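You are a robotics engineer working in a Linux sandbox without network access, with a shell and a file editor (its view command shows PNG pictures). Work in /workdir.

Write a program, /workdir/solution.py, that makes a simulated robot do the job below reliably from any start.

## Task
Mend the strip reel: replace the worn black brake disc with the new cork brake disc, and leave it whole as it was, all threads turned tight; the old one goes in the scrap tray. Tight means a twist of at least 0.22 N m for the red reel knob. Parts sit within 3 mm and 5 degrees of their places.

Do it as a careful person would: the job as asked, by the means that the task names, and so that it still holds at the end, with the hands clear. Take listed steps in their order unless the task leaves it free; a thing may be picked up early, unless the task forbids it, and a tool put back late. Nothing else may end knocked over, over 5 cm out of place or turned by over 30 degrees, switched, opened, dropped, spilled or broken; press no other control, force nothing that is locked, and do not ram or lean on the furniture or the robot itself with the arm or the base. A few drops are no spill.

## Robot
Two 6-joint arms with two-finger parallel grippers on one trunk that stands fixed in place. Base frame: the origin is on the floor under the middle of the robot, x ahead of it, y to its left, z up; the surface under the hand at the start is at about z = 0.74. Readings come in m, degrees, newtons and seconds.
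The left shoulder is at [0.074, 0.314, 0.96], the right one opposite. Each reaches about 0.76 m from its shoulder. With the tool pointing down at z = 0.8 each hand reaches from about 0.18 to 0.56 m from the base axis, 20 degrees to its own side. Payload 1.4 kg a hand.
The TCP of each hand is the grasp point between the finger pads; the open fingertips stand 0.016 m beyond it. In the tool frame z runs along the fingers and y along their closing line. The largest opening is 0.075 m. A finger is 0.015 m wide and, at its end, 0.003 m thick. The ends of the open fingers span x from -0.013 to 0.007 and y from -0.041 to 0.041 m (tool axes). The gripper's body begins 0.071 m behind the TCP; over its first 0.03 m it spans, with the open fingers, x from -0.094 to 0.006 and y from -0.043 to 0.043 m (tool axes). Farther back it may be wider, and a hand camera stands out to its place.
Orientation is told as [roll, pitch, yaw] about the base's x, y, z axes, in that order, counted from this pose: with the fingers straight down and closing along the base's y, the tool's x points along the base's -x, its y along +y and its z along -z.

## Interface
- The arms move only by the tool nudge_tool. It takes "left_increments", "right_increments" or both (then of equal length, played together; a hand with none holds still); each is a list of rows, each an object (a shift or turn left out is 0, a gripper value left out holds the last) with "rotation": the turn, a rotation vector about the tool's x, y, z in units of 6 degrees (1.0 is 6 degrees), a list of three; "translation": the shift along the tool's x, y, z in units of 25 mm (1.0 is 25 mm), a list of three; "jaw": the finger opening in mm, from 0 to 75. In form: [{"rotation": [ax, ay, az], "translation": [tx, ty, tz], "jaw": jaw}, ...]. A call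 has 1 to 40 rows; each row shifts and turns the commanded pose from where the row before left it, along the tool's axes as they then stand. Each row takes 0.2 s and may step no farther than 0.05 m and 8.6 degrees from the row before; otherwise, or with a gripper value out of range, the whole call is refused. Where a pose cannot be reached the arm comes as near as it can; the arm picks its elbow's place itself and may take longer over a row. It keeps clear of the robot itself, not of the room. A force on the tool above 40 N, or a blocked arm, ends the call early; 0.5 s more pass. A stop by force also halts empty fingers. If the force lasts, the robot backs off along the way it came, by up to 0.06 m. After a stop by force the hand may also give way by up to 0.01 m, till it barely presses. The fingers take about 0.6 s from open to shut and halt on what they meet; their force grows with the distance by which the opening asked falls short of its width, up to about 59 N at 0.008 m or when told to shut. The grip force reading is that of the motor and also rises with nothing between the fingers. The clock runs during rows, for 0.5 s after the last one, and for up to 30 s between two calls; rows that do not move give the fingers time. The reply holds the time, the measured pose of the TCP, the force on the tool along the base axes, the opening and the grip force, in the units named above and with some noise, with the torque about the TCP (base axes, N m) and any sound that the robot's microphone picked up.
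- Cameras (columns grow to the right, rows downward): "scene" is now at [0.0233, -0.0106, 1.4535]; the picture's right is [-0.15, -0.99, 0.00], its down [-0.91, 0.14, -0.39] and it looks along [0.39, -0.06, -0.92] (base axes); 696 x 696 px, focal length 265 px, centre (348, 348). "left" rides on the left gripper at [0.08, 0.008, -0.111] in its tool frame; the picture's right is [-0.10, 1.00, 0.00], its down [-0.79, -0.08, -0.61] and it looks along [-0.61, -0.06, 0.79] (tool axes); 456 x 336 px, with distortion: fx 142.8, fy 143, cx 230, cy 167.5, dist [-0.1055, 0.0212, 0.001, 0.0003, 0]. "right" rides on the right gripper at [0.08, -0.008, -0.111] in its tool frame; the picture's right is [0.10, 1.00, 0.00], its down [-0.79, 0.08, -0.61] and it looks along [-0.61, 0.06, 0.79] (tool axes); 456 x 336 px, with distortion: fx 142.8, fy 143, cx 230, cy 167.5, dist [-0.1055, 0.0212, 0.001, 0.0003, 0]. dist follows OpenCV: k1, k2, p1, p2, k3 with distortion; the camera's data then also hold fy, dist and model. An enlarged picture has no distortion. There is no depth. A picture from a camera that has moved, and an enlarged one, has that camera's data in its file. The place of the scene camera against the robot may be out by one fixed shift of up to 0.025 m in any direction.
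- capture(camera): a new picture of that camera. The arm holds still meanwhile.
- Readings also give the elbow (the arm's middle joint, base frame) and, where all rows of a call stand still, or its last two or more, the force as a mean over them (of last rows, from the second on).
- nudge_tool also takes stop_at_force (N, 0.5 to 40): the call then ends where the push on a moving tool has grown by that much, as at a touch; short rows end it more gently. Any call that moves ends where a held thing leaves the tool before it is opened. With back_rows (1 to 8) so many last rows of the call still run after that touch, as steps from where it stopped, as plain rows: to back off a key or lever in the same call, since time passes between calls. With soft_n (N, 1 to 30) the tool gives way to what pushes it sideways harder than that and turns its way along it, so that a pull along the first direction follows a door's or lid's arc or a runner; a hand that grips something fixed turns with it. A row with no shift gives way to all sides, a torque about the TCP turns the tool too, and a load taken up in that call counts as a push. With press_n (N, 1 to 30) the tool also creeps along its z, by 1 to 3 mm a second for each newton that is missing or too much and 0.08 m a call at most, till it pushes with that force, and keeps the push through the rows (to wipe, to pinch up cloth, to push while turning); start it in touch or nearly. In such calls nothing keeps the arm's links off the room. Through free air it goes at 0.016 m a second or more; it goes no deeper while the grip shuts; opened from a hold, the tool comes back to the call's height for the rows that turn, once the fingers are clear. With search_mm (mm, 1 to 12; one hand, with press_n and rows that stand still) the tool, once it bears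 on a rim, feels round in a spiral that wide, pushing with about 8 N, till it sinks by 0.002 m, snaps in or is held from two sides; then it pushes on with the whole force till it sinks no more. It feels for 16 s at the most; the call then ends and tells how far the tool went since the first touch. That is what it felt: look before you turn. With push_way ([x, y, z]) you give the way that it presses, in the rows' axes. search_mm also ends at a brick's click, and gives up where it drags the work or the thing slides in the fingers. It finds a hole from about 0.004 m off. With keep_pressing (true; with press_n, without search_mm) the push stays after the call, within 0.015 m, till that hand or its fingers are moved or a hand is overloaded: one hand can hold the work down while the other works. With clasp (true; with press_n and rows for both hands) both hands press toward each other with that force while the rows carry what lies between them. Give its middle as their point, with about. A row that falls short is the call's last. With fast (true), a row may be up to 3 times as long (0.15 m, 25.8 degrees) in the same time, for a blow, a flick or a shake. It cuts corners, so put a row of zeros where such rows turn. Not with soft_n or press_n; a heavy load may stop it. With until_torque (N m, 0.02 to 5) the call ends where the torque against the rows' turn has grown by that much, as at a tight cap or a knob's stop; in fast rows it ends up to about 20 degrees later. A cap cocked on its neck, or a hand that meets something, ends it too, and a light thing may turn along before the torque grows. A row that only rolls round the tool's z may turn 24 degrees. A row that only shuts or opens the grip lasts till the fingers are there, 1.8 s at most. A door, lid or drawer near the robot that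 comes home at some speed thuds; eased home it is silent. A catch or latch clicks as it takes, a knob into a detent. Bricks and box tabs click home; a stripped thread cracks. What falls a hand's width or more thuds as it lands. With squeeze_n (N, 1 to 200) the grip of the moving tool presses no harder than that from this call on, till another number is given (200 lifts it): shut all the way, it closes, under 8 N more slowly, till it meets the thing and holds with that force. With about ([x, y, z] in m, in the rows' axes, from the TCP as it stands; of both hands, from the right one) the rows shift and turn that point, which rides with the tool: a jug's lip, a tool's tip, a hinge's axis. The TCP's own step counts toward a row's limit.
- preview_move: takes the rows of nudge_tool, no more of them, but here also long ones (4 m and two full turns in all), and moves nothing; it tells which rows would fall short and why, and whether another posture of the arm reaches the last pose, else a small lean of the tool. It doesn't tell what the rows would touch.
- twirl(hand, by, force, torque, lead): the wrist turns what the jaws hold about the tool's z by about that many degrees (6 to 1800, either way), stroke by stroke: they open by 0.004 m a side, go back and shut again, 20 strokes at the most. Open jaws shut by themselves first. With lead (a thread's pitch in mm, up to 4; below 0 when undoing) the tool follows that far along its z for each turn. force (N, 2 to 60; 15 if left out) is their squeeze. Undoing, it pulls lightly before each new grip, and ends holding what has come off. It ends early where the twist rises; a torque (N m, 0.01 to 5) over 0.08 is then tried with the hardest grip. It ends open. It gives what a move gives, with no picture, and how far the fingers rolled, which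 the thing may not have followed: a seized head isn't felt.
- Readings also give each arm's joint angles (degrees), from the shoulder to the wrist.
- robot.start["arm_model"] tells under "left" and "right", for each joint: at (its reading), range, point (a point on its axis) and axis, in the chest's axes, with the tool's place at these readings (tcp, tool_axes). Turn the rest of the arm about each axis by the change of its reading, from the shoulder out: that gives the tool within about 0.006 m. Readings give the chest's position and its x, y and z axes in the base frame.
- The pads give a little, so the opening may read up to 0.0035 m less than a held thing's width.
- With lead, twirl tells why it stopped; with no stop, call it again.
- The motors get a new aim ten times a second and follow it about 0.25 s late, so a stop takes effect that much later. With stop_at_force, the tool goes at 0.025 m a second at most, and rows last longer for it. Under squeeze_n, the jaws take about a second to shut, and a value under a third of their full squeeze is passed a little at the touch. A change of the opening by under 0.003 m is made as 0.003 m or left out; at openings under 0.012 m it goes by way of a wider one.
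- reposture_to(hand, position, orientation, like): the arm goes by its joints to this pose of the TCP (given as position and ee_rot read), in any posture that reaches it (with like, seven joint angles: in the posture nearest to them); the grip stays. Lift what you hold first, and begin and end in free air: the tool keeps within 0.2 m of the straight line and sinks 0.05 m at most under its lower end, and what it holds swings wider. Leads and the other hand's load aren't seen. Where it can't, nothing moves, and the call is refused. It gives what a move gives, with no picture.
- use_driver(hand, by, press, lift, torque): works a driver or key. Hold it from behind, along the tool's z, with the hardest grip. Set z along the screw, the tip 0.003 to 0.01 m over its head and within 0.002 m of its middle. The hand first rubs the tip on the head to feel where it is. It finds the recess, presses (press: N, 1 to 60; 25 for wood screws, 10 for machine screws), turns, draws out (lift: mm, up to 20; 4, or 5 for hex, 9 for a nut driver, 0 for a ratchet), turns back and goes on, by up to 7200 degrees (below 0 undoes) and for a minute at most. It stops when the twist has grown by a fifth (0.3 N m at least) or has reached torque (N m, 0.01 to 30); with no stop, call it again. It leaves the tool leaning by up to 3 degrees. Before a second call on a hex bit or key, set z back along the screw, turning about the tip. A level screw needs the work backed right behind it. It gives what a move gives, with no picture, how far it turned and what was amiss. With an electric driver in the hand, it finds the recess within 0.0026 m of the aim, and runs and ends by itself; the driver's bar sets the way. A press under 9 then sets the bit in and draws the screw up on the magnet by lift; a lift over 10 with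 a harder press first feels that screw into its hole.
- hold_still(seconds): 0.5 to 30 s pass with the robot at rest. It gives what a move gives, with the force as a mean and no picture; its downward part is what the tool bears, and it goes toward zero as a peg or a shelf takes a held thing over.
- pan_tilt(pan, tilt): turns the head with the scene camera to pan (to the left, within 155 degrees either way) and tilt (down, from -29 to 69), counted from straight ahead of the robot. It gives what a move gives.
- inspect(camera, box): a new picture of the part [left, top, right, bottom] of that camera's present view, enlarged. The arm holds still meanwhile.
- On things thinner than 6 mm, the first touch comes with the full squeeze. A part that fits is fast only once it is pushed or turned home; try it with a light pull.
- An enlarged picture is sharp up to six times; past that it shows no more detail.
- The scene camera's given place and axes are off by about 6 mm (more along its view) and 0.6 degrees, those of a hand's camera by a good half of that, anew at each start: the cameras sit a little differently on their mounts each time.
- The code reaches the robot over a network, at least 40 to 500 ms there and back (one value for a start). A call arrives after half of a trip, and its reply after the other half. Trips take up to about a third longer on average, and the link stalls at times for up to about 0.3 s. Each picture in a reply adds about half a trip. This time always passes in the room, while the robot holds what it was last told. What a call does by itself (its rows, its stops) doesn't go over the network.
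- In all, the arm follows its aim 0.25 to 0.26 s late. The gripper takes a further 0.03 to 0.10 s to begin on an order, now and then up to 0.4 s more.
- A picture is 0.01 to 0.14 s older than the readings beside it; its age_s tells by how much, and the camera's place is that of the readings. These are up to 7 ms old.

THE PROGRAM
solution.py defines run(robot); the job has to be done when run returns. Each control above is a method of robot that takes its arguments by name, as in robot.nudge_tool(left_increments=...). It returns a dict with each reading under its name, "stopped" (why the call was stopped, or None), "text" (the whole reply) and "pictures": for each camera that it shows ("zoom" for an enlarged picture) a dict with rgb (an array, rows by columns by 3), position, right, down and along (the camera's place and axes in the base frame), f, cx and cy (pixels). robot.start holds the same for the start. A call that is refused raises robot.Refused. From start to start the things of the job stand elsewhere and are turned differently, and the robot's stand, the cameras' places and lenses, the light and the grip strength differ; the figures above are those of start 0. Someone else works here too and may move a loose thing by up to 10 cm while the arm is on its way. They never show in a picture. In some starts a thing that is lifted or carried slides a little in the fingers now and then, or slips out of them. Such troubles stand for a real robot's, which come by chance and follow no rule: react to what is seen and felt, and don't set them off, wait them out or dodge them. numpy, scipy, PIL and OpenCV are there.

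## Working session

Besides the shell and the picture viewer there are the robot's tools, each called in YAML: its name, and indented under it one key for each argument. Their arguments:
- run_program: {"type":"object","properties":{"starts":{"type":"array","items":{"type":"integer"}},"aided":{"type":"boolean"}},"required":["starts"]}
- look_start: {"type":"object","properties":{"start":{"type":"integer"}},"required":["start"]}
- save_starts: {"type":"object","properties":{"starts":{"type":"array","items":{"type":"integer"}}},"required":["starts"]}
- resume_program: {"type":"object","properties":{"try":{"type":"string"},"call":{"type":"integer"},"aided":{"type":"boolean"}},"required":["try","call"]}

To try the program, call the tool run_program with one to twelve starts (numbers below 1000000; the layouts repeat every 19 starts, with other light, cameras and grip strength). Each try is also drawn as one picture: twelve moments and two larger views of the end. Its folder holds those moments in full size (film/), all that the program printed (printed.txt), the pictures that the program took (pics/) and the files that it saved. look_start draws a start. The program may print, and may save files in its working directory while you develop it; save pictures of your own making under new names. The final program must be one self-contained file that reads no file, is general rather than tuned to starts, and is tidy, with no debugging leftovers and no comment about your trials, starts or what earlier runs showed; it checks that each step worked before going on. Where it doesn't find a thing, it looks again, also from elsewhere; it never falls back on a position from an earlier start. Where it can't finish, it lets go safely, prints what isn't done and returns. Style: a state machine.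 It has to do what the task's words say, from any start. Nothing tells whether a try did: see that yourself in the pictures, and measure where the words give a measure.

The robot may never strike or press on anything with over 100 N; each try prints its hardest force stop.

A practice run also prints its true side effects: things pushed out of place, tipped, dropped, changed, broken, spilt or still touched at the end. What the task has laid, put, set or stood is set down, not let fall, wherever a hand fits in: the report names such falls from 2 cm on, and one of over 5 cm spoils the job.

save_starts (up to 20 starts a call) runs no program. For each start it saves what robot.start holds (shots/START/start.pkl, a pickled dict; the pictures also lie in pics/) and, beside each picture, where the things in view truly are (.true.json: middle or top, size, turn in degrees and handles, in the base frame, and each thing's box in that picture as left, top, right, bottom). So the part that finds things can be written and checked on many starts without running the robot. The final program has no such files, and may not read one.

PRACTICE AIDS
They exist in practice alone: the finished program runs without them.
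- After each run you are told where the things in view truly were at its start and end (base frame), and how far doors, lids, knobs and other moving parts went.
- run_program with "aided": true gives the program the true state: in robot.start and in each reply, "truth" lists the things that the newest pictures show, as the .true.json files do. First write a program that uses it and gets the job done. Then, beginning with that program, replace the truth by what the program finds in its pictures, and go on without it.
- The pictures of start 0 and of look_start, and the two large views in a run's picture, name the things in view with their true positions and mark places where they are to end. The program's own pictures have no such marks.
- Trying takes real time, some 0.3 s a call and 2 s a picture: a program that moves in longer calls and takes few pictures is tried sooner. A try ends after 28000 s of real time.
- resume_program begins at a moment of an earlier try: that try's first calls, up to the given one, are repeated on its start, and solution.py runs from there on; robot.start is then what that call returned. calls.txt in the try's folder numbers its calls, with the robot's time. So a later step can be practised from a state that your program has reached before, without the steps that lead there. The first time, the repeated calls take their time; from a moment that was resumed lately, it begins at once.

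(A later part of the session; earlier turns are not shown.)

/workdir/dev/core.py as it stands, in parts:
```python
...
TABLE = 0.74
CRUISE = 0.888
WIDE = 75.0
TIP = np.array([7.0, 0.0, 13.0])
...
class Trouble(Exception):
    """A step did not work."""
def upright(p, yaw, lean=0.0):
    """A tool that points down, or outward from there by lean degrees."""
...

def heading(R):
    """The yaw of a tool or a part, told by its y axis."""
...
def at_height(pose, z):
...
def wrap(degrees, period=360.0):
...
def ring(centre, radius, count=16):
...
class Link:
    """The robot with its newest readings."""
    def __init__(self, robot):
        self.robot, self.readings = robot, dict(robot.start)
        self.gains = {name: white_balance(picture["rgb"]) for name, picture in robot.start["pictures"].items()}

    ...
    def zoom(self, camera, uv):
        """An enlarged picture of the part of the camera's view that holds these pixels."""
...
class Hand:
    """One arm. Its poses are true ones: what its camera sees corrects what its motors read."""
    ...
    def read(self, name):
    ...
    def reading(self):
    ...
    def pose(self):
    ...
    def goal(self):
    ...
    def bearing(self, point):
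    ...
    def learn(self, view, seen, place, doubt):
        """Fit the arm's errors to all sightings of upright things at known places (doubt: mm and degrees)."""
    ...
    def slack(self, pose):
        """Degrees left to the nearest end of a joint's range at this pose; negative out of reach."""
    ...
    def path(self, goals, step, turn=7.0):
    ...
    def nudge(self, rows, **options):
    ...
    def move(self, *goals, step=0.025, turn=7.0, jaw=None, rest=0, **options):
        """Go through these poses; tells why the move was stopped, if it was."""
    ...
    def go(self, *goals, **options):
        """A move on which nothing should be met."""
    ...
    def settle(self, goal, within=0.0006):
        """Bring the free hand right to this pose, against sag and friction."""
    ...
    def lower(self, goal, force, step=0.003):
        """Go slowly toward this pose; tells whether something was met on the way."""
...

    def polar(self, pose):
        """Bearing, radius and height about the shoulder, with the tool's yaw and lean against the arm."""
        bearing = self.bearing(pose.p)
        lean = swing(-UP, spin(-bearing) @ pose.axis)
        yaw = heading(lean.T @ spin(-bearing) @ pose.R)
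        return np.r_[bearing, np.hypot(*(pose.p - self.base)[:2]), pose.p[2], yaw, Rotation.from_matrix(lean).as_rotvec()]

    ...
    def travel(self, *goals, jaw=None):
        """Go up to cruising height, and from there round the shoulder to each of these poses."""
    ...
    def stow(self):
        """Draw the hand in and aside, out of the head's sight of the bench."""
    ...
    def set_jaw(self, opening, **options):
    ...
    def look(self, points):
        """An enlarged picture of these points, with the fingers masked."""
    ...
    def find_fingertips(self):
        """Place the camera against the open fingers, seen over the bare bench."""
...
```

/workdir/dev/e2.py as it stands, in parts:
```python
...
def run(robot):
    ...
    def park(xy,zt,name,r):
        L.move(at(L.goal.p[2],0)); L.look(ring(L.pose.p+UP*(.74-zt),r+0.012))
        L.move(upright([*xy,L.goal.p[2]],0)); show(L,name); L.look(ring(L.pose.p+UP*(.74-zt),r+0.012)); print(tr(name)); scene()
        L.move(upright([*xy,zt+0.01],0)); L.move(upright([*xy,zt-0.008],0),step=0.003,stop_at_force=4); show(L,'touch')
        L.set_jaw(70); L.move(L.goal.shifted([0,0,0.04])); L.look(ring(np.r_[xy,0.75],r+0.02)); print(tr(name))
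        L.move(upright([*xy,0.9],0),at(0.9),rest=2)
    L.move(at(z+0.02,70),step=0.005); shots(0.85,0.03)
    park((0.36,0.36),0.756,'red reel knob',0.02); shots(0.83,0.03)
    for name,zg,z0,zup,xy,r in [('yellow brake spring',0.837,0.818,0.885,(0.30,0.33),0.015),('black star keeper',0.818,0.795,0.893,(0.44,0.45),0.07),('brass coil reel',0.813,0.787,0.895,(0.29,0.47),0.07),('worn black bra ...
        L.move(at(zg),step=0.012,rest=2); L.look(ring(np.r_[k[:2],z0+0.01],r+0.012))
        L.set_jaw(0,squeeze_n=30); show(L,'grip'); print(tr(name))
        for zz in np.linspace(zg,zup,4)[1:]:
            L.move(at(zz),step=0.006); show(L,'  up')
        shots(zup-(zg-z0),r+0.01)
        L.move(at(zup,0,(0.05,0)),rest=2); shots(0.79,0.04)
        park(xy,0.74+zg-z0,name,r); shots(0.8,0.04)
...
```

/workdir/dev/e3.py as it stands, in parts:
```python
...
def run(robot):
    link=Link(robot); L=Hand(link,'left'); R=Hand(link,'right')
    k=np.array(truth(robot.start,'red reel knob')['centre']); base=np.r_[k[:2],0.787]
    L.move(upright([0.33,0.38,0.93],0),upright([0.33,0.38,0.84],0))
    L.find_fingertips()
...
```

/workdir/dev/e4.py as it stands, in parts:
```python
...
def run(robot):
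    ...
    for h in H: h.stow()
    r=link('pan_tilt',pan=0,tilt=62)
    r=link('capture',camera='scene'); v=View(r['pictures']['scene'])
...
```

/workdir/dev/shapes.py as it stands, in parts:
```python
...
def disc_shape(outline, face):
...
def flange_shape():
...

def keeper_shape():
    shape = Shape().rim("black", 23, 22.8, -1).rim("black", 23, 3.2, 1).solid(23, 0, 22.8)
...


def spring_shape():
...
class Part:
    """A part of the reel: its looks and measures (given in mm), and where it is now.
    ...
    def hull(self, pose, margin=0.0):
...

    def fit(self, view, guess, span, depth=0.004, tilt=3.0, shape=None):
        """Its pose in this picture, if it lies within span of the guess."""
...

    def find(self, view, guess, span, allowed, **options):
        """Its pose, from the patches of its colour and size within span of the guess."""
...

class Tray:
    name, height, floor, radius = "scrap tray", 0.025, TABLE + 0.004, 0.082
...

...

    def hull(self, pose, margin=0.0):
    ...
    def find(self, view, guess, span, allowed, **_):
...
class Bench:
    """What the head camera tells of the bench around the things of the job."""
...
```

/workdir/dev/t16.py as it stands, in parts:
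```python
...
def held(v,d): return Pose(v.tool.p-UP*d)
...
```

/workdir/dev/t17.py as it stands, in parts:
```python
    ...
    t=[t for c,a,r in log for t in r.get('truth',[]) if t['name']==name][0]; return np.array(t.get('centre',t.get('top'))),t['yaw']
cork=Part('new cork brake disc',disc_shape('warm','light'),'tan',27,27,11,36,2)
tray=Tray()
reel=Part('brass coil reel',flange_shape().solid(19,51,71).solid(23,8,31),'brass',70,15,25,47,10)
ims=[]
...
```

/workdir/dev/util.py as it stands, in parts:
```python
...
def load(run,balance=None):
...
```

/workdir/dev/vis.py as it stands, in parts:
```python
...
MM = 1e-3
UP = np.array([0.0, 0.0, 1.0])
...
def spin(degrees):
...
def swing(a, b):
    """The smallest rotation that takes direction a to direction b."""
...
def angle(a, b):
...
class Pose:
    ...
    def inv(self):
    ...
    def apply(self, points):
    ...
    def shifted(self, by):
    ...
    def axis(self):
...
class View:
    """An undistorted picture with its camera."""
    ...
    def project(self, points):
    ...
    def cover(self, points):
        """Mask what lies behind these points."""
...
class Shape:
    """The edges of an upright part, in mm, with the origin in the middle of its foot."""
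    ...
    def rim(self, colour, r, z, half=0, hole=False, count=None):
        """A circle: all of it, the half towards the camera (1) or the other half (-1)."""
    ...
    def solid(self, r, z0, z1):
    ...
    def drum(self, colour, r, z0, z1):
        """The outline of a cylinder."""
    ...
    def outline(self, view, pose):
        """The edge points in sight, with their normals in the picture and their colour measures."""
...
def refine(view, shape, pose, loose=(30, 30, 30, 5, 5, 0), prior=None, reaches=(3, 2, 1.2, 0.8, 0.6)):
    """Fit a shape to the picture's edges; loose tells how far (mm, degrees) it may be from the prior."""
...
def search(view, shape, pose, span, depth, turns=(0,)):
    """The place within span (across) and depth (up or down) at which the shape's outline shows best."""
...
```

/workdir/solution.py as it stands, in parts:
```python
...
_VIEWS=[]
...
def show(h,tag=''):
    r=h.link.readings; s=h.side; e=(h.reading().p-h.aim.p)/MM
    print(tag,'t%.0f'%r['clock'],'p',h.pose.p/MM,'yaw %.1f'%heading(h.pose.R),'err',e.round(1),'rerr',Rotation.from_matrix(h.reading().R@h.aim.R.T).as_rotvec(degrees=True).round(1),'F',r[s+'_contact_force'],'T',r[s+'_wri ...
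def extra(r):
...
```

View /workdir/v/a.png

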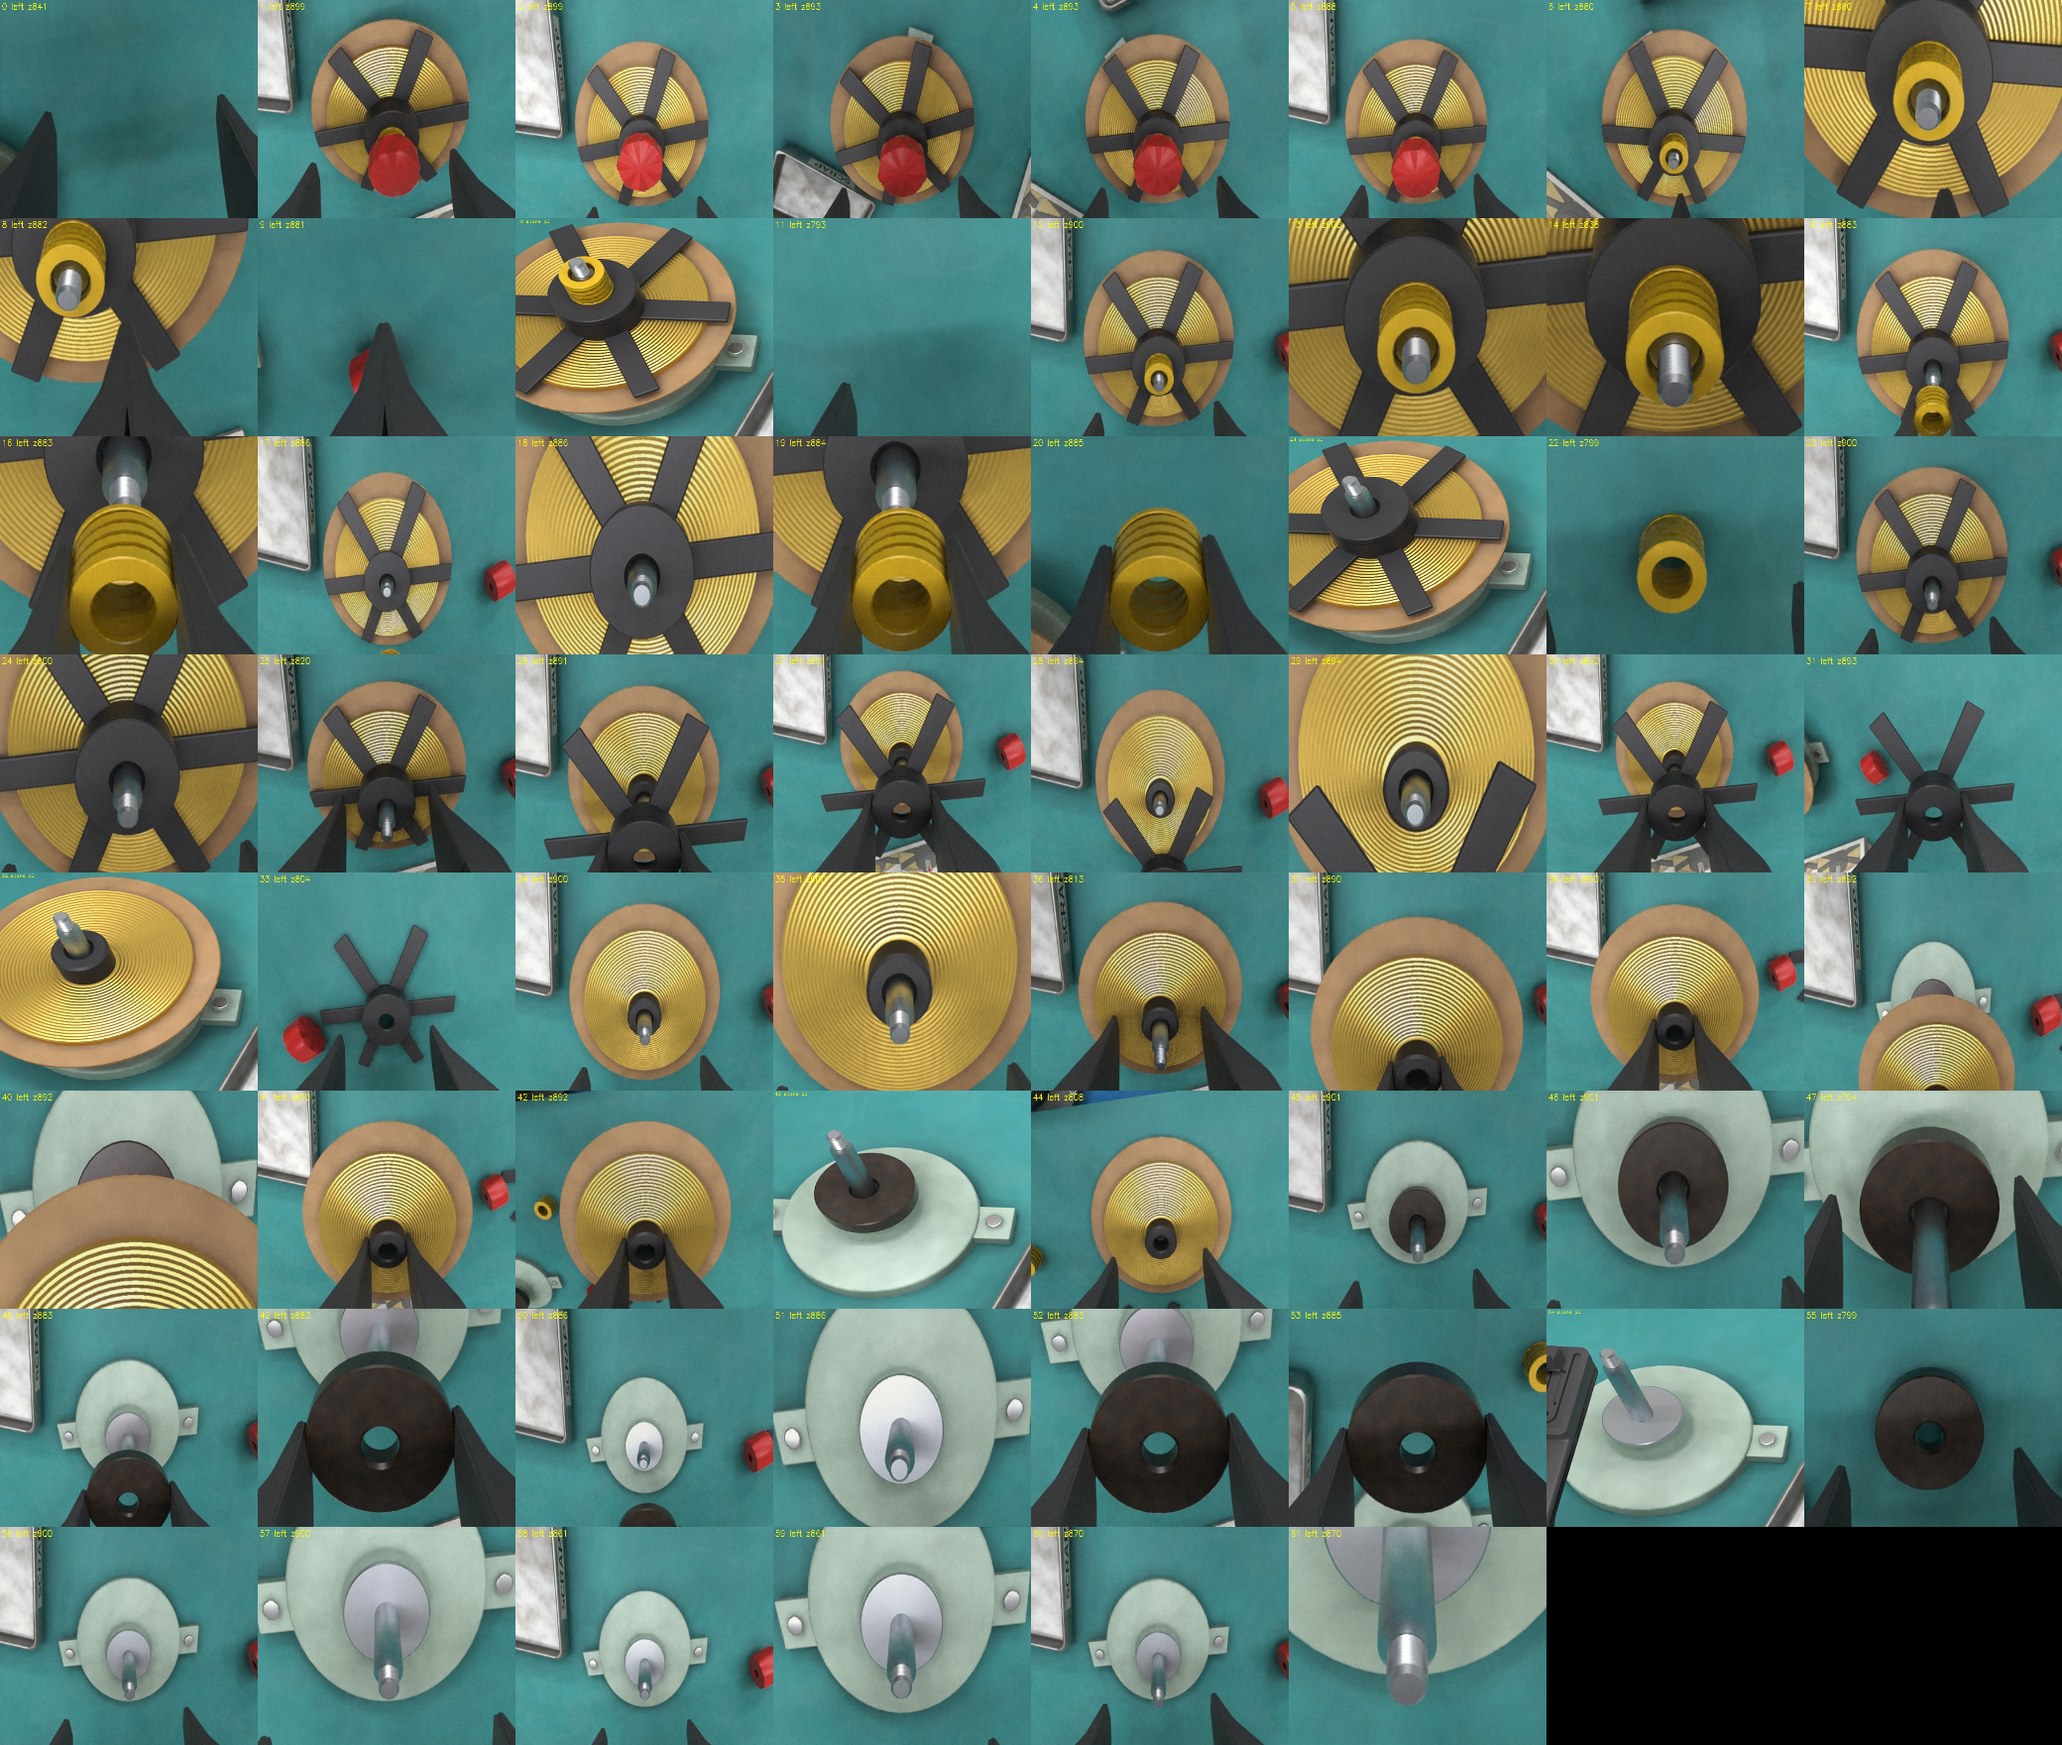

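```bash
cd /workdir/dev; python3 - <<'EOF'
s=open('shapes.py').read()
s=s.replace('''def keeper_shape():''','''def reel_shape():
    return flange_shape().rim("dark", 15, 23.2, -1).solid(15, 0, 24.5)


def base_shape():
    return Shape().rim("warm", 55, 9, -1).rim("light", 55, 9.5, 1).solid(27, 9, 47)


def keeper_shape():''')
s=s.replace('''    def fit(self, view, guess, span, depth=0.004, tilt=3.0, shape=None):''','''    def grip(self, lean):
        """Its pose in a tool that takes it with this lean."""
        R = upright(0 * UP, 0, lean).R
        lowest = (np.array([TIP, (-13, 0, 16)]) @ R.T)[:, 2].min()
        pads = R @ (np.clip(0.3 * lean, -6, 2), 0, 10)
        return Pose([-pads[0] * MM, 0, self.clear - lowest * MM], R).inv()

    def fit(self, view, guess, span, depth=0.004, tilt=3.0, shape=None):''')
s=s.replace('''class Tray:''','''class Post:
    """An upright cylinder that the hands keep clear of."""

    def __init__(self, foot, radius, height):
        self.pose, self.radius, self.height = Pose(foot), radius, height

    distance = Part.distance


class Tray:''')
open('shapes.py','w').write(s)
EOF
cat > job.py <<'EOF'
from shapes import *
#---

SPINDLE_TIP = TABLE + 0.108
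PITCH = 1.25 * MM
TIGHT = 0.22
PLATE_EDGE = 0.16
LEANS = (0, 12, -12, 22, -22, 32, -32)


def hand_points(opening):
    """Points on the underside of the fingers, the gripper's body and the camera, in the tool's frame."""
    layers = (((-13, 7), opening / 2 + 4, 16), ((-40, -15, 7), opening / 2 + 18, -25),
              (np.linspace(-94, 7, 7), 55, -71), ((45, 68), 20, -100))
    return np.array([(x, y, z) for xs, half, z in layers for x in xs for y in np.linspace(-half, half, 7)]) * MM


def standing(pose, z):
    """This pose made upright, at this height."""
    return Pose([*pose.p[:2], z], swing(pose.axis, UP) @ pose.R)


def apart(a, b):
    return np.linalg.norm((a - b)[..., :2], axis=-1)


class Job:
    """The state machine. Each state does one step, checks it and returns the next state."""

    def __init__(self, robot):
        self.link = Link(robot)
        self.hands = [Hand(self.link, side) for side in ("left", "right")]
        self.knob = Part("red reel knob", Shape().drum("red", 18.3, 0, 20), "red", 19, 18.7, 20, 98, 2.5, shows_tilt=False)
        self.spring = Part("yellow brake spring", spring_shape(), "yellow", 11.5, 11.5, 20, 78, 3.5)
        self.keeper = Part("black star keeper", keeper_shape(), "grey", 68, 23, 23, 55, 7, symmetry=60)
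        self.reel = Part("brass coil reel", reel_shape(), "brass", 70, 15, 25, 47, 10.5)
        self.worn = Part("worn black brake disc", disc_shape("dark", "warm"), "grey", 27, 27, 11, 36, 2)
        self.cork = Part("new cork brake disc", disc_shape("warm", "light"), "tan", 27, 27, 11, 36, 2)
        self.tray = Tray()
        self.stack = [self.worn, self.reel, self.keeper, self.spring, self.knob]
        self.wanted = [self.cork] + self.stack[1:]
        self.parts = [self.cork] + self.stack
        self.spindle = self.bench = self.worker = self.part = self.keeper_yaw = None
        self.head_shift = np.zeros(3)
        self.spots, self.unknown = {}, []
        self.lined_up = self.tight = False
        self.troubles = 0

    def run(self):
        state = self.survey
        while state:
            try:
                state = state()
            except Trouble as trouble:
                print(f"{state.__name__}: {trouble}")
                state = self.give_up if state == self.give_up and False else self.recover

    # States

    def survey(self):
        """Find the reel, the cork disc and the tray with the head camera."""
        for pan, tilt in ((0, 62), (25, 55), (-25, 55), (0, 45)):
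            view = self.overview(pan, tilt)
            for thing, z in ((self.reel, self.reel.seat), (self.cork, TABLE), (self.tray, TABLE)):
                thing.pose = thing.pose or thing.find(view, Pose([0.4, 0, z]), 0.5, lambda grid: grid[..., 0] > 0.15,
                                                      depth=0.02, tilt=0.5)
            if self.reel.pose and self.cork.pose and self.tray.pose:
                break
        else:
            raise Trouble("the reel, the cork disc and the tray are not all in sight")
        reel = self.reel.pose
        self.bench = Bench(view, [self.reel.hull(reel, 0.012), self.reel.hull(reel.shifted(-0.047 * UP), 0.02),
                                  ring(reel.p + 0.071 * UP, 0.03), self.cork.hull(self.cork.pose, 0.008),
                                  self.tray.hull(self.tray.pose, 0.015)])
        self.head_shift[2] = self.reel.seat - reel.p[2]
        self.cork.pose, self.cork.place = standing(self.cork.pose, TABLE), "bench"
        self.set_spindle(reel.p)
        self.worker = min(self.hands, key=lambda hand: apart(hand.base, self.spindle))
        return self.line_up

    def line_up(self):
        """Look at the reel from several sides, to fix the spindle's place and learn the arm's errors."""
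        hand = self.use(self.worker)
        above = self.spindle + (CRUISE + 0.015 - TABLE) * UP
        hand.travel(upright(above, hand.bearing(above)))
        seen = self.sight_spindle(span=0.04, doubt=15)
        if seen is None:
            raise Trouble("the hand's camera does not find the reel")
        shift = (seen - self.spindle) * [1, 1, 0]
        self.head_shift += shift
        self.bench.grid = self.bench.grid + shift
        for thing in (self.cork, self.tray):
            thing.pose = thing.pose.shifted(shift)
        self.set_spindle(seen)
        low, high = self.stroke()
        sightings = 0
        for yaw in np.linspace(high, low, 5):
            hand.travel(upright([*self.spindle[:2], CRUISE], yaw))
            sightings += self.sight_spindle(span=0.015) is not None
        if sightings < 3:
            raise Trouble("the reel does not show well enough from above")
        self.lined_up = True
        for part in (self.reel, self.keeper, self.knob, self.spring):
            self.spots[part] = self.free_spot(part, [(hand, part.grip(0))])
        return self.choose

    def choose(self):
        """Pick the next step from where the parts are."""
        if not self.lined_up:
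            return self.line_up if self.worker else self.survey
        stripped = self.stack == self.wanted[:len(self.stack)]
        due = self.wanted[len(self.stack)] if stripped and len(self.stack) < len(self.wanted) else None
        for hand in self.hands:
            if hand.held:
                self.part = hand.held
                if hand.held is self.worn and self.stance(hand, self.tray.pose.p, hand.grip):
                    return self.scrap
                if hand.held is due and hand is self.worker and angle(hand.grip.axis, -UP) < 8:
                    return self.start_thread if due is self.knob else self.put_on
                return self.park
        for self.part in self.parts:
            if self.part.place == "lost":
                return self.seek
        if not stripped:
            self.part = self.stack[-1]
            return self.unscrew if self.part is self.knob else self.take_off
        self.part = self.worn if self.worn.place != "tray" else due
        if self.part:
            return self.pick_up
        return self.check if self.tight else self.screw_down

    def unscrew(self):
        """Turn the knob back stroke by stroke, till a light pull lifts it."""
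        hand, knob = self.worker, self.knob
        low, high = self.approach_knob()
        for _ in range(int(10 * 360 / (high - low))):
            self.grip_knob(low)
            if self.turn_knob(low, high):
                raise Trouble("the knob does not turn")
            if self.knob_is_loose():
                self.stack.remove(knob)
                self.carry(hand, knob, knob.grip(0))
                return self.choose
        raise Trouble("the knob does not come off")

    def take_off(self):
        """Lift the uppermost part off the spindle."""
        hand, part = self.use(self.worker), self.part
        tool = self.spindle_stance(part.grip(0), part.seat)
        hand.travel(at_height(tool, CRUISE), jaw=part.opening)
        self.sight_spindle()
        seen = part.fit(hand.look(part.hull(part.pose, 0.012)), part.pose, 0.005)
        if not seen:
            raise Trouble(f"the {part.name} does not show on the spindle")
        if part is self.keeper and self.keeper_yaw is None:
            self.keeper_yaw = heading(seen.R)
        part.pose = standing(Pose(self.spindle, seen.R), part.seat)
        self.descend(hand, tool)
        self.grasp(hand, part)
        self.stack.remove(part)
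        self.carry(hand, part, tool.inv() @ part.pose)
        return self.choose

    def pick_up(self):
        """Take a part from the bench, looking at it all the way down."""
        part = self.part
        hand, tool = self.taker(part)
        self.use(hand)
        offset = tool.p - part.pose.p
        hand.travel(at_height(tool, CRUISE), jaw=part.opening)
        for rise in (0.04, 0.0, None):
            expected = part.pose.p
            self.sight(hand, part)
            if apart(part.pose.p, expected) > (0.015 if rise else 0.008 if rise == 0 else 0.003):
                return self.choose
            tool = Pose(part.pose.p + offset, tool.R)
            if rise:
                hand.go(tool.shifted(rise * UP), rest=1)
            elif rise == 0:
                self.descend(hand, tool)
        hand.settle(tool)
        self.grasp(hand, part)
        self.carry(hand, part, hand.pose.inv() @ part.pose)
        return self.choose

    def park(self):
        """Set the held part down on a free spot, from which the hand that needs it next can take it."""
        part = self.part
        hand = self.holder()
        users = [(hand, hand.grip), self.next_user(part)]
        spot = self.spots.pop(part, None)
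        if spot is None or not self.is_free(part, spot, users):
            spot = self.free_spot(part, users)
        if spot is None:
            raise Trouble(f"there is no free spot for the {part.name}")
        tool = self.stance(hand, spot, hand.grip)
        hand.travel(at_height(tool, CRUISE))
        if self.touch_down(hand, Pose(spot, (tool @ hand.grip).R)) > 0.007:
            self.unknown.append(Post(spot, part.radius, 0.025))
            raise Trouble(f"something lies where the {part.name} was to go")
        self.release(hand, "bench", TABLE)
        self.sight(hand, part)
        return self.choose

    def scrap(self):
        """Set the worn disc down in the tray."""
        hand, tray = self.holder(), self.tray
        tool = self.stance(hand, tray.pose.p, hand.grip)
        place = Pose([*tray.pose.p[:2], tray.floor], (tool @ hand.grip).R)
        hand.travel(at_height(tool, CRUISE))
        for rise in (0.04, 0.0, None):
            self.sight_tray(hand)
            if apart(tray.pose.p, place.p) > 0.015:
                return self.choose
            place = Pose([*tray.pose.p[:2], tray.floor], place.R)
            if rise:
                hand.go((place @ hand.grip.inv()).shifted(rise * UP), rest=1)
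            elif rise == 0 and self.touch_down(hand, place) > 0.012:
                raise Trouble("the worn disc does not reach the tray's floor")
        self.release(hand, "tray", tray.floor)
        return self.choose

    def put_on(self):
        """Slide the held part down the spindle to its seat."""
        hand, part = self.worker, self.part
        yaws = self.keeper_yaw + np.arange(0, 360, 60) if part is self.keeper else None
        place = self.align(self.spindle_stance(hand.grip, part.seat, yaws))
        seat = at_height(place, part.seat) @ hand.grip.inv()
        for _ in range(4):
            hand.lower(seat.shifted(-0.005 * UP), 7)
            left = hand.pose.p[2] - seat.p[2]
            if left < 0.003:
                break
            if part.seat + left > SPINDLE_TIP - 0.016:
                hand.feel_for_hole()
                seat = at_height(hand.pose, seat.p[2])
        else:
            raise Trouble(f"the {part.name} does not go down the spindle")
        self.release(hand, "spindle", part.seat)
        self.stack.append(part)
        hand.go(at_height(hand.goal, CRUISE))
        seen = part.fit(hand.look(part.hull(part.pose, 0.012)), part.pose, 0.005)
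        if not seen or np.linalg.norm(seen.p - self.spindle - (part.seat - TABLE) * UP) > 0.005:
            raise Trouble(f"the {part.name} does not show on its seat")
        return self.choose

    def start_thread(self):
        """Set the knob on the spindle's tip and turn it till a light pull no longer lifts it."""
        hand, knob = self.worker, self.knob
        low, high = self.stroke()
        place = self.align(upright(self.spindle, high))
        hand.lower(at_height(place, SPINDLE_TIP - 0.008) @ hand.grip.inv(), 4, step=0.0015)
        knob.pose = Pose([*place.p[:2], (hand.pose @ hand.grip).p[2]])
        hand.go(hand.goal.shifted(-0.0015 * UP), rest=1)
        centre = knob.pose.p + [0, 0, -0.0015]
        goals = [Pose(centre - UP * PITCH * a / 360, spin(-a) @ place.R) @ hand.grip.inv() for a in np.linspace(0, high - low, 12)]
        hand.move(*goals, until_torque=0.15)
        hand.go(hand.goal.shifted(0.0015 * UP))
        if self.knob_is_loose():
            raise Trouble("the knob's thread has not caught")
        self.release(hand, "spindle", knob.pose.p[2] - PITCH * (high - low) / 360)
        knob.pose = Pose([*self.spindle[:2], knob.pose.p[2]])
        self.stack.append(knob)
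        return self.choose

    def screw_down(self):
        """Run the knob down stroke by stroke, till the twist rises."""
        low, high = self.approach_knob()
        for _ in range(int(10 * 360 / (high - low))):
            self.grip_knob(high)
            if self.turn_knob(high, low, until_torque=0.1):
                return self.tighten
        raise Trouble("the knob does not come to its seat")

    def tighten(self):
        hand = self.worker
        low, high = self.stroke()
        self.grip_knob(high, 45)
        for yaw in np.arange(high, low, -2.0):
            self.turn_knob(yaw, yaw - 2)
            if abs(hand.read("wrist_torque")[2]) > 0.36:
                break
        self.tight = True
        hand.set_jaw(WIDE)
        return self.choose

    def check(self):
        for hand in self.hands:
            hand.stow()
        print("Done.")
        return None

    def seek(self):
        """Look for a part that is not where it should be."""
        part = self.part
        for pan, tilt in ((0, 62), (25, 55), (-25, 55)):
            seen = part.find(self.overview(pan, tilt), Pose([0.4, 0, TABLE]), 0.5, self.vacant(part), depth=0.008, tilt=0.5)
            if seen:
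                part.pose, part.place = standing(seen, TABLE), "bench"
                return self.choose
        raise Trouble(f"the {part.name} is nowhere in sight")

    def recover(self):
        """Take stock after a step that did not work."""
        self.troubles += 1
        if self.troubles > 6:
            return self.give_up
        for hand in self.hands:
            if hand.held and not self.holds(hand, hand.held):
                hand.held.pose, hand.held.place = standing(hand.pose @ hand.grip, TABLE), "lost"
                hand.held = None
            if not hand.held and hand.width < WIDE - 2:
                hand.set_jaw(WIDE)
        return self.choose

    def give_up(self):
        print("Not done.")
        return None

    # Planning

    def set_spindle(self, point):
        self.spindle = np.r_[point[:2], TABLE]
        for part in self.stack:
            part.pose, part.place = Pose([*point[:2], part.seat]), "spindle"

    def things(self, but=None):
        """All that stands on the bench."""
        fixed = [Post(self.spindle, 0.072, 0.012), Post(self.spindle, 0.02, SPINDLE_TIP - TABLE), self.tray]
        return [thing for thing in fixed + self.unknown + [part for part in self.parts if part.place in ("bench", "spindle")]
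                if thing is not but]

    def vacant(self, part):
        """A test for the points at which this part may lie."""
        others = [thing for thing in self.things(part) if isinstance(thing, Part)]
        return lambda grid: np.all([grid[..., 0] > 0.15] + [thing.distance(grid) > 0 for thing in others], 0)

    def clearance(self, tool, point, opening):
        """The least gap between the hand and anything but what lies at this point."""
        points = tool.apply(hand_points(opening))
        gaps = [points[:, 0] - PLATE_EDGE, self.bench.distance("tall", points) + 0.2 * (points[:, 2] - TABLE)]
        gaps += [np.maximum(thing.distance(points), points[:, 2] - thing.pose.p[2] - thing.height)
                 for thing in self.things() if thing.distance(point) > 0]
        return np.min(gaps)

    def stance(self, hand, point, grip, yaws=None, opening=WIDE, gap=0.012):
        """A tool pose in reach and in the clear at which a part so gripped stands at this point."""
        if not 0.12 < apart(point, hand.base) < 0.62:
            return None
        ahead = hand.bearing(point) - heading(grip.inv().R)
        yaws = ahead + np.arange(-110, 111, 10) if yaws is None else yaws
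        for yaw in sorted(yaws, key=lambda yaw: abs(wrap(yaw - ahead))):
            tool = Pose(point, spin(yaw)) @ grip.inv()
            if (self.clearance(tool, point, opening) > gap and hand.slack(at_height(tool, CRUISE)) > 3
                    and hand.slack(tool) > 3):
                return tool
        return None

    def spindle_stance(self, grip, z, yaws=None):
        point = np.r_[self.spindle[:2], z]
        tool = self.stance(self.worker, point, grip, yaws) or self.stance(self.worker, point, grip, gap=0.002)
        if not tool:
            raise Trouble("the spindle is out of reach")
        return tool

    def stroke(self):
        """The least and the greatest yaw between which the working hand can turn the knob."""
        middle = heading(self.spindle_stance(self.knob.grip(0), self.knob.seat).R)
        ends = []
        for step in (-5, 5):
            yaw = middle
            while abs(yaw - middle) < 90 and self.worker.slack(upright([*self.spindle[:2], 0.872], yaw + step)) > 3:
                yaw += step
            ends.append(yaw)
        return ends

    def next_user(self, part):
        """The hand that is to bring this part to its place, and the grip that it needs for that."""
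        if part is not self.worn:
            return self.worker, part.grip(0)
        for lean in LEANS:
            for hand in sorted(self.hands, key=lambda hand: hand is not self.worker):
                if self.stance(hand, self.tray.pose.p, part.grip(lean)):
                    return hand, part.grip(lean)
        raise Trouble("the tray is out of reach")

    def taker(self, part):
        """The hand that takes this part from the bench, and its pose for that."""
        nearest = sorted(self.hands, key=lambda hand: apart(hand.base, part.pose.p))
        choices = [self.next_user(part)] + [(hand, part.grip(lean)) for lean in LEANS for hand in nearest]
        for gap in (0.012, 0.003):
            for hand, grip in choices:
                tool = self.stance(hand, part.pose.p, grip, opening=part.opening, gap=gap)
                if tool:
                    return hand, tool
        raise Trouble(f"the {part.name} is out of reach")

    def room(self, part, points):
        """The gap that this part would leave round itself at these points."""
        taken = [Post(spot, other.radius, 0) for other, spot in self.spots.items() if other is not part and spot is not None]
        gaps = [thing.distance(points) for thing in self.things(part) + taken] + [self.bench.distance("other", points)]
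        return np.minimum(np.min(gaps, 0) - max(part.radius, 0.03), self.bench.distance("tall", points) - 0.065)

    def is_free(self, part, spot, users):
        return self.room(part, spot) > 0.012 and all(self.stance(hand, spot, grip) for hand, grip in users)

    def free_spot(self, part, users):
        """A spot on the bare bench that suits these hands and grips: roomy, and well within their reach."""
        points = self.bench.grid[::3, ::3].reshape(-1, 3)
        room = self.room(part, points)
        reach = np.max([apart(points, hand.base) for hand, _ in users], 0)
        cost = (apart(points, self.spindle) + 3 * np.maximum(reach - 0.42, 0) + 2 * np.maximum(0.28 - points[:, 0], 0)
                - 8 * np.minimum(room, 0.035))
        cost[(room < 0.013) | (reach > 0.52) | (points[:, 0] < 0.22)] = np.inf
        for best in np.argsort(cost)[:150]:
            if np.isfinite(cost[best]) and self.is_free(part, points[best], users):
                return points[best]
        return None

    # Looking

    def overview(self, pan, tilt):
        """The bench as the head camera sees it, with both hands out of the way."""
        for hand in self.hands:
            hand.stow()
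        self.link("pan_tilt", pan=pan, tilt=tilt)
        whole = View(self.link("capture", camera="scene")["pictures"]["scene"])
        view = self.link.zoom("scene", whole.project(np.array([(x, y, TABLE) for x in (0.14, 0.7) for y in (-0.62, 0.62)])))
        view.camera = view.camera.shifted(self.head_shift)
        return view

    def use(self, hand):
        """Make way for this hand; before its first step, place its camera against its fingertips."""
        for other in self.hands:
            if other is not hand:
                other.stow()
        tried = []
        while not hand.ready and len(tried) < 3:
            patch = Post(self.spindle, 0.05, 0)
            self.unknown += tried
            spot = self.free_spot(patch, [(hand, self.cork.grip(0))])
            self.unknown = [thing for thing in self.unknown if thing not in tried]
            if spot is None:
                break
            tried.append(Post(spot, 0.0, 0.0))
            tool = self.stance(hand, spot, self.cork.grip(0))
            tool = tool.shifted(0.04 * tool.R[:, 0])
            hand.travel(at_height(tool, CRUISE + 0.02), jaw=WIDE)
            hand.go(at_height(tool, TABLE + 0.1), rest=1)
            hand.ready = hand.find_fingertips()
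        hand.ready = True
        return hand

    def sight_spindle(self, span=0.008, doubt=0.8):
        """Where the spindle stands, told by the reel's flange or by the base; the working hand learns from it."""
        hand = self.worker
        shape, z = (flange_shape(), self.reel.seat) if self.reel in self.stack else (base_shape(), TABLE)
        for part in self.stack:
            shape.solid(part.core / MM, (part.seat - z) / MM, (part.seat + part.height - z) / MM)
        foot = np.r_[self.spindle[:2], z]
        view = hand.look(ring(foot, 0.075 + span))
        if hand.held:
            spokes = hand.held is self.keeper
            view.cover(hand.held.hull(view.tool @ hand.grip, hand.held.core - hand.held.radius if spokes else 0.002))
        seen, matched = refine(view, shape, search(view, shape, Pose(foot), span, span / 2))
        if matched < 0.55 or len(shape.outline(view, seen)[0]) < 50:
            return None
        return hand.learn(view, seen, foot, (doubt, doubt, 0.5, 0.25)).p

    def sight(self, hand, part):
        """Find a part on the bench with the hand's camera, near where it was last seen."""
        options = dict(depth=0.004, tilt=2.0) if len(hand.sightings) > 1 else dict(depth=0.02, tilt=5.0)
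        view = hand.look(part.hull(part.pose, 0.012 + options["depth"]))
        seen = part.fit(view, part.pose, 0.012, **options)
        for rise in (False, True):
            if not seen:
                if rise:
                    hand.travel()
                view = hand.look(ring(part.pose.p, 0.12 + part.radius))
                seen = part.find(view, part.pose, 0.13, self.vacant(part), **options)
        if not seen:
            part.place = "lost"
            raise Trouble(f"the {part.name} is not where it was")
        if part.shows_tilt:
            seen = hand.learn(view, seen, standing(seen, TABLE).p, (100, 100, *((1.0, 1.5) if part is self.spring else (0.5, 0.3))))
        part.pose = standing(seen, TABLE)

    def sight_tray(self, hand):
        tray = self.tray
        for rise in (False, True):
            if rise:
                hand.travel()
            view = hand.look(ring(tray.pose.p, 0.18))
            view.cover(hand.held.hull(view.tool @ hand.grip, 0.002))
            seen = tray.find(view, tray.pose, 0.12, lambda grid: True)
            if seen:
                tray.pose = seen
                return
        raise Trouble("the tray is not where it was")

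    def sight_grip(self, hand):
        """See how the held part sits in the fingers."""
        part = hand.held
        if not self.holds(hand, part):
            raise Trouble(f"the {part.name} has left the fingers")
        view = hand.look(part.hull(hand.pose @ hand.grip, 0.012))
        seen = part.fit(view, view.tool @ hand.grip, 0.008, depth=0.002 if part is self.knob else 0.004)
        if seen:
            hand.grip = view.tool.inv() @ seen

    # Moves

    def holder(self):
        return next(hand for hand in self.hands if hand.held)

    def holds(self, hand, part):
        return abs(hand.width - 2 * part.core / MM + 1) < 4

    def descend(self, hand, tool):
        """Bring the open fingers down round a part."""
        hand.settle(tool.shifted(min(0.03, hand.pose.p[2] - tool.p[2]) * UP) if hand.pose.p[2] < CRUISE - 0.02
                    else at_height(tool, CRUISE - 0.01), within=0.001)
        if hand.lower(tool, 6, step=0.005) and hand.pose.p[2] > tool.p[2] + 0.003:
            raise Trouble("the fingers met something on their way down")
        hand.settle(tool)

    def grasp(self, hand, part, force=30):
        hand.set_jaw(0, squeeze_n=force)
        if not self.holds(hand, part):
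            raise Trouble(f"the fingers have not got the {part.name}")

    def carry(self, hand, part, grip):
        """Lift a gripped part straight up, and check how it is held."""
        hand.held, hand.grip, part.place = part, grip, "hand"
        hand.go(at_height(hand.goal, CRUISE), step=0.008, rest=1)
        self.sight_grip(hand)

    def touch_down(self, hand, place):
        """Lower the held part till it touches; tells how far above this place it did."""
        hand.aim = hand.reading()
        hand.go(at_height(hand.goal, min(hand.goal.p[2], (place @ hand.grip.inv()).p[2] + 0.035)), rest=1)
        self.sight_grip(hand)
        tool = standing(place, place.p[2]) @ hand.grip.inv()
        hand.settle(tool.shifted(0.03 * UP), within=0.002)
        if not hand.lower(tool.shifted(-0.012 * UP), 4) or not self.holds(hand, hand.held):
            raise Trouble(f"the {hand.held.name} did not touch down")
        return hand.pose.p[2] - tool.p[2]

    def release(self, hand, place, z):
        """Let go of the held part where it stands, and draw the fingers up."""
        part = hand.held
        part.pose, part.place = standing(hand.pose @ hand.grip, z), place
        hand.set_jaw(2 * part.core / MM + 10 if place == "tray" else part.opening)
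        hand.held = None
        hand.go(at_height(hand.goal, min(hand.goal.p[2] + 0.045, CRUISE)), step=0.01, rest=1)

    def align(self, tool):
        """Hold the part upright just over the spindle's tip; tells its pose there."""
        hand = self.worker
        hand.travel(Pose([*tool.p[:2], CRUISE], tool.R))
        self.sight_grip(hand)
        seen = self.sight_spindle()
        centre = self.spindle if seen is None else seen
        place = standing(Pose(centre, (tool @ hand.grip).R), SPINDLE_TIP + 0.006)
        hand.settle(place @ hand.grip.inv(), within=0.0004)
        return place

    def at_knob(self, yaw):
        return Pose(self.knob.pose.p, spin(yaw)) @ self.knob.grip(0).inv()

    def approach_knob(self):
        """Bring the open fingers down round the knob on the spindle; tells the yaws of a stroke."""
        hand = self.use(self.worker)
        tool = self.spindle_stance(self.knob.grip(0), self.knob.pose.p[2])
        hand.travel(at_height(tool, CRUISE), jaw=self.knob.opening)
        self.descend(hand, tool)
        return self.stroke()

    def grip_knob(self, yaw, force=25):
        hand = self.worker
        hand.set_jaw(self.knob.opening)
        hand.aim = hand.reading()
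        start = yaw + wrap(heading(hand.pose.R) - hand.bearing(self.spindle)) - wrap(yaw - hand.bearing(self.spindle))
        hand.go(*[self.at_knob(a) for a in np.linspace(start, yaw, 4)], turn=8.4, rest=1)
        hand.settle(self.at_knob(yaw))
        self.grasp(hand, self.knob, force)

    def turn_knob(self, start, end, **options):
        """Turn the gripped knob, following its thread; tells why the turn was stopped, if it was."""
        hand, knob = self.worker, self.knob
        slip = self.at_knob(start).inv() @ hand.goal
        goals = [self.at_knob(yaw).shifted(UP * PITCH * (yaw - start) / 360) @ slip for yaw in np.linspace(start, end, 4)[1:]]
        stopped = hand.move(*goals, turn=8.0, rest=1, **options)
        turned = wrap(heading(hand.pose.R) - (start + end) / 2) + (end - start) / 2
        knob.pose = at_height(knob.pose, max(knob.seat, knob.pose.p[2] + PITCH * turned / 360))
        return stopped

    def knob_is_loose(self):
        """Pull lightly at the gripped knob; if it stays, ease off again."""
        hand = self.worker
        start, z = hand.goal, hand.pose.p[2]
        for pull, least in ((0.004, 0.002), (0.008, 0.005)):
            hand.go(start.shifted(pull * UP), rest=1)
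            if hand.pose.p[2] - z < least:
                hand.go(start)
                return False
        return True


def run(robot):
    Job(robot).run()
EOF
python3 - <<'EOF'
s=open('/workdir/dev/core.py').read()
s=s.replace('''    def polar(self, pose):''','''    def feel_for_hole(self):
        """Press the held part on what it has met, and feel round till it sinks."""
        self.nudge([{}] * 2, press_n=6, search_mm=6)
        self.aim = self.reading()

    def polar(self, pose):''')
open('/workdir/dev/core.py','w').write(s)
EOF
cat > rec.py <<'EOF'
#---
import pickle as _pk, time as _time
np.set_printoptions(precision=1,suppress=True,linewidth=200)
_LOG=[]; _VIEWS=[]; _OUT=[]; _SNAP={}; _TRUE={}
def note(*a): _OUT.append(' '.join(str(x) for x in a))
def extra(r):
    return ' | '.join(l for l in r['text'].split('\n') if not l.startswith(('left_','right_','chest','head','clock','left joints','right joints')))
_call=Link.__call__
def _rec(self,control,**a):
    r=_call(self,control,**a); _LOG.append((control,a,{k:v for k,v in r.items() if k!='pictures'}))
    for t in r.get('truth',[]):
        if 'centre' in t: _TRUE[t['name']]=(len(_LOG),t)
    if control=='nudge_tool':
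        s='left' if 'left_increments' in a else 'right'; rows=a[s+'_increments']
        h=[h for h in _JOB[0].hands if h.side==s][0]
        odd={k:v for k,v in r.items() if not k.startswith(('left_','right_','chest','head','clock','text','pictures','stopped','truth'))}
        note('   #%d t%.0f %s n%d'%(len(_LOG),r['clock'],s[0],len(rows)),{k:v for k,v in a.items() if 'incr' not in k} or '','p',h.pose.p/MM,'yaw %.1f'%heading(h.pose.R),'F',r[s+'_contact_force'],'Tz',r[s+'_wrist_torque'][2],'w %.1f'%h.width,r[s+'_grip_force'],(r['stopped'] or '')[:150],odd or '')
    return r
Link.__call__=_rec
_zoom=Link.zoom
def _z(self,camera,uv):
    v=_zoom(self,camera,uv); v.name=camera; v.n=len(_LOG); v.fits=[]; _VIEWS.append(v); return v
Link.zoom=_z
def _tr(name):
    n,t=_TRUE.get(name,(0,None))
    return None if n!=len(_LOG) else (np.array(t['centre'])-[0,0,t['size'][2]/2],t['yaw'],t['tilt'])
_fit=Part.fit
def _f(self,view,guess,span,*a,**k):
    p=_fit(self,view,guess,span,*a,**k); t=_tr(self.name)
    view.fits.append((self.name,None if p is None else (p.p,p.R),(guess.p,guess.R)))
    note('   fit v%d'%(len(_VIEWS)-1),self.name.split()[-1],'NONE' if p is None else '%s d %s tilt %s yaw %.0f'%(p.p/MM,(p.p-guess.p)/MM,np.degrees(p.axis[:2]),heading(p.R)),'true %s %s %s'%(t[0]/MM,t[1],t[2]) if t else '')
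    return p
Part.fit=_f
_ss=Job.sight_spindle
def _s(self,*a,**k):
    p=_ss(self,*a,**k); note('   spindle v%d'%(len(_VIEWS)-1),None if p is None else (p-self.spindle)/MM); return p
Job.sight_spindle=_s
_ff=Hand.find_fingertips
def _g(self):
    ok=_ff(self); note('   tips',self.side,ok,(self.mount.p-self.given_mount.p)/MM); return ok
Hand.find_fingertips=_g
STATES='survey line_up unscrew take_off pick_up park scrap put_on start_thread screw_down tighten check seek recover give_up stand_up'.split()
def _snap(job):
    idx=lambda p: None if p is None else job.parts.index(p)
    P=lambda p: None if p is None else (p.p,p.R)
    return dict(hands=[dict(aim=P(h.aim),mount=P(h.mount),given_mount=P(h.given_mount),grip=P(h.grip),error=h.error,ready=h.ready,held=idx(h.held),sightings=[(P(a),b,P(c),d,e) for a,b,c,d,e in h.sightings]) for h in job.hands],
        parts=[(P(p.pose),p.place) for p in job.parts],tray=P(job.tray.pose),stack=[idx(p) for p in job.stack],part=idx(job.part),spots={idx(k):v for k,v in job.spots.items()},
        worker=job.worker and job.worker.side,plain={k:v for k,v in job.__dict__.items() if isinstance(v,(bool,int,float,np.ndarray))})
def _restore(job,d,start,bench):
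    P=lambda p: None if p is None else Pose(*p); part=lambda i: None if i is None else job.parts[i]
    for h,e in zip(job.hands,d['hands']):
        h.aim,h.mount,h.given_mount,h.grip=(P(e[k]) for k in('aim','mount','given_mount','grip')); h.error=e['error']; h.ready=e['ready']; h.held=part(e['held']); h.sightings=[(P(a),b,P(c),d_,e_) for a,b,c,d_,e_ in e['sightings']]
    for p,(a,b) in zip(job.parts,d['parts']): p.pose,p.place=P(a),b
    job.tray.pose=P(d['tray']); job.stack=[part(i) for i in d['stack']]; job.part=part(d['part']); job.spots={part(k):v for k,v in d['spots'].items()}
    job.worker=[h for h in job.hands if h.side==d['worker']][0]; job.__dict__.update(d['plain'])
    job.bench=Bench.__new__(Bench); job.bench.__dict__.update(bench)
def _wrap(name):
    f=getattr(Job,name)
    def g(self):
        if name not in('survey','line_up'): _SNAP[len(_LOG)]=(name,_snap(self))
        note('== %s %s call %d t%.0f'%(name,self.part.name.split()[-1] if self.part else '',len(_LOG),self.link.readings['clock']))
        try: return f(self)
        except Trouble as e: note('!! %s'%e); raise
    g.__name__=name; setattr(Job,name,g)
for _n in STATES:
    if hasattr(Job,_n): _wrap(_n)
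_JOB=[]; RESUME=globals().get('RESUME')
def _save(start):
    out=[]
    for v in _VIEWS:
        out.append(dict(name=v.name,n=v.n,jpg=cv2.imencode('.jpg',v.rgb.clip(0,255).astype(np.uint8),[cv2.IMWRITE_JPEG_QUALITY,97,cv2.IMWRITE_JPEG_SAMPLING_FACTOR,cv2.IMWRITE_JPEG_SAMPLING_FACTOR_444])[1],cam=(v.camera.p,v.camera.R),f=v.f,centre=v.centre,free=np.packbits(v.free),
                        tool=(v.tool.p,v.tool.R) if hasattr(v,'tool') else None,read=(v.read.p,v.read.R) if hasattr(v,'read') else None,fits=v.fits))
    _pk.dump((_LOG,out),open('log.pkl','wb')); open('trace.txt','w').write('\n'.join(_OUT)+'\n')
    b=_JOB[0].bench
    _pk.dump((_SNAP,start,b and b.__dict__),open('snap.pkl','wb'))
def run(robot):
    if RESUME:
        import base64,zlib
        (name,d),start,bench=_pk.loads(zlib.decompress(base64.b64decode(RESUME)))
        now=robot.start
        class Shim:
            Refused=robot.Refused
            def __getattr__(s,k): return getattr(robot,k)
        shim=Shim(); shim.start=start; job=Job(shim); job.link.readings.update(now); _restore(job,d,start,bench)
        first=getattr(job,name); job.survey=first
    else:
        job=Job(robot); start=dict(robot.start)
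    _JOB.append(job)
    if 'experiment' in globals(): job.run=lambda: experiment(job)
    try: job.run()
    finally:
        _save(start); print('calls',len(_LOG),'t %.0f'%job.link.readings['clock'],'cpu %.0f'%_time.process_time())
EOF
cat > build.py <<'EOF'
import sys,pickle,zlib,base64
# build.py [final] [resume=RUN:CALL] [extra.py] : joins the files into solution.py
args=sys.argv[1:]; out=[]
def text(f):
    s=open('/workdir/dev/'+f).read()
    return (s.split('#---\n',1)[1] if '#---\n' in s else s).rstrip('\n')+'\n'
out=[text(f) for f in('vis.py','core.py','shapes.py','job.py')]
for a in args:
    if a.startswith('resume='):
        run,call=a[7:].split(':'); S,start,bench=pickle.load(open(f'/workdir/runs/{run}/snap.pkl','rb'))
        out.append('RESUME=%r\n'%base64.b64encode(zlib.compress(pickle.dumps((S[int(call)],start,bench)))).decode())
out+=[text(a) for a in args if a.endswith('.py')]
if 'final' not in args: out.append(text('rec.py'))
open('/workdir/solution.py','w').write('\n'.join(out))
EOF
python3 build.py; python3 -c "import sys; sys.path.insert(0,'/workdir'); import solution"; python3 -m pyflakes ../solution.py 2>/dev/null | head
```

```text
(no output)
```

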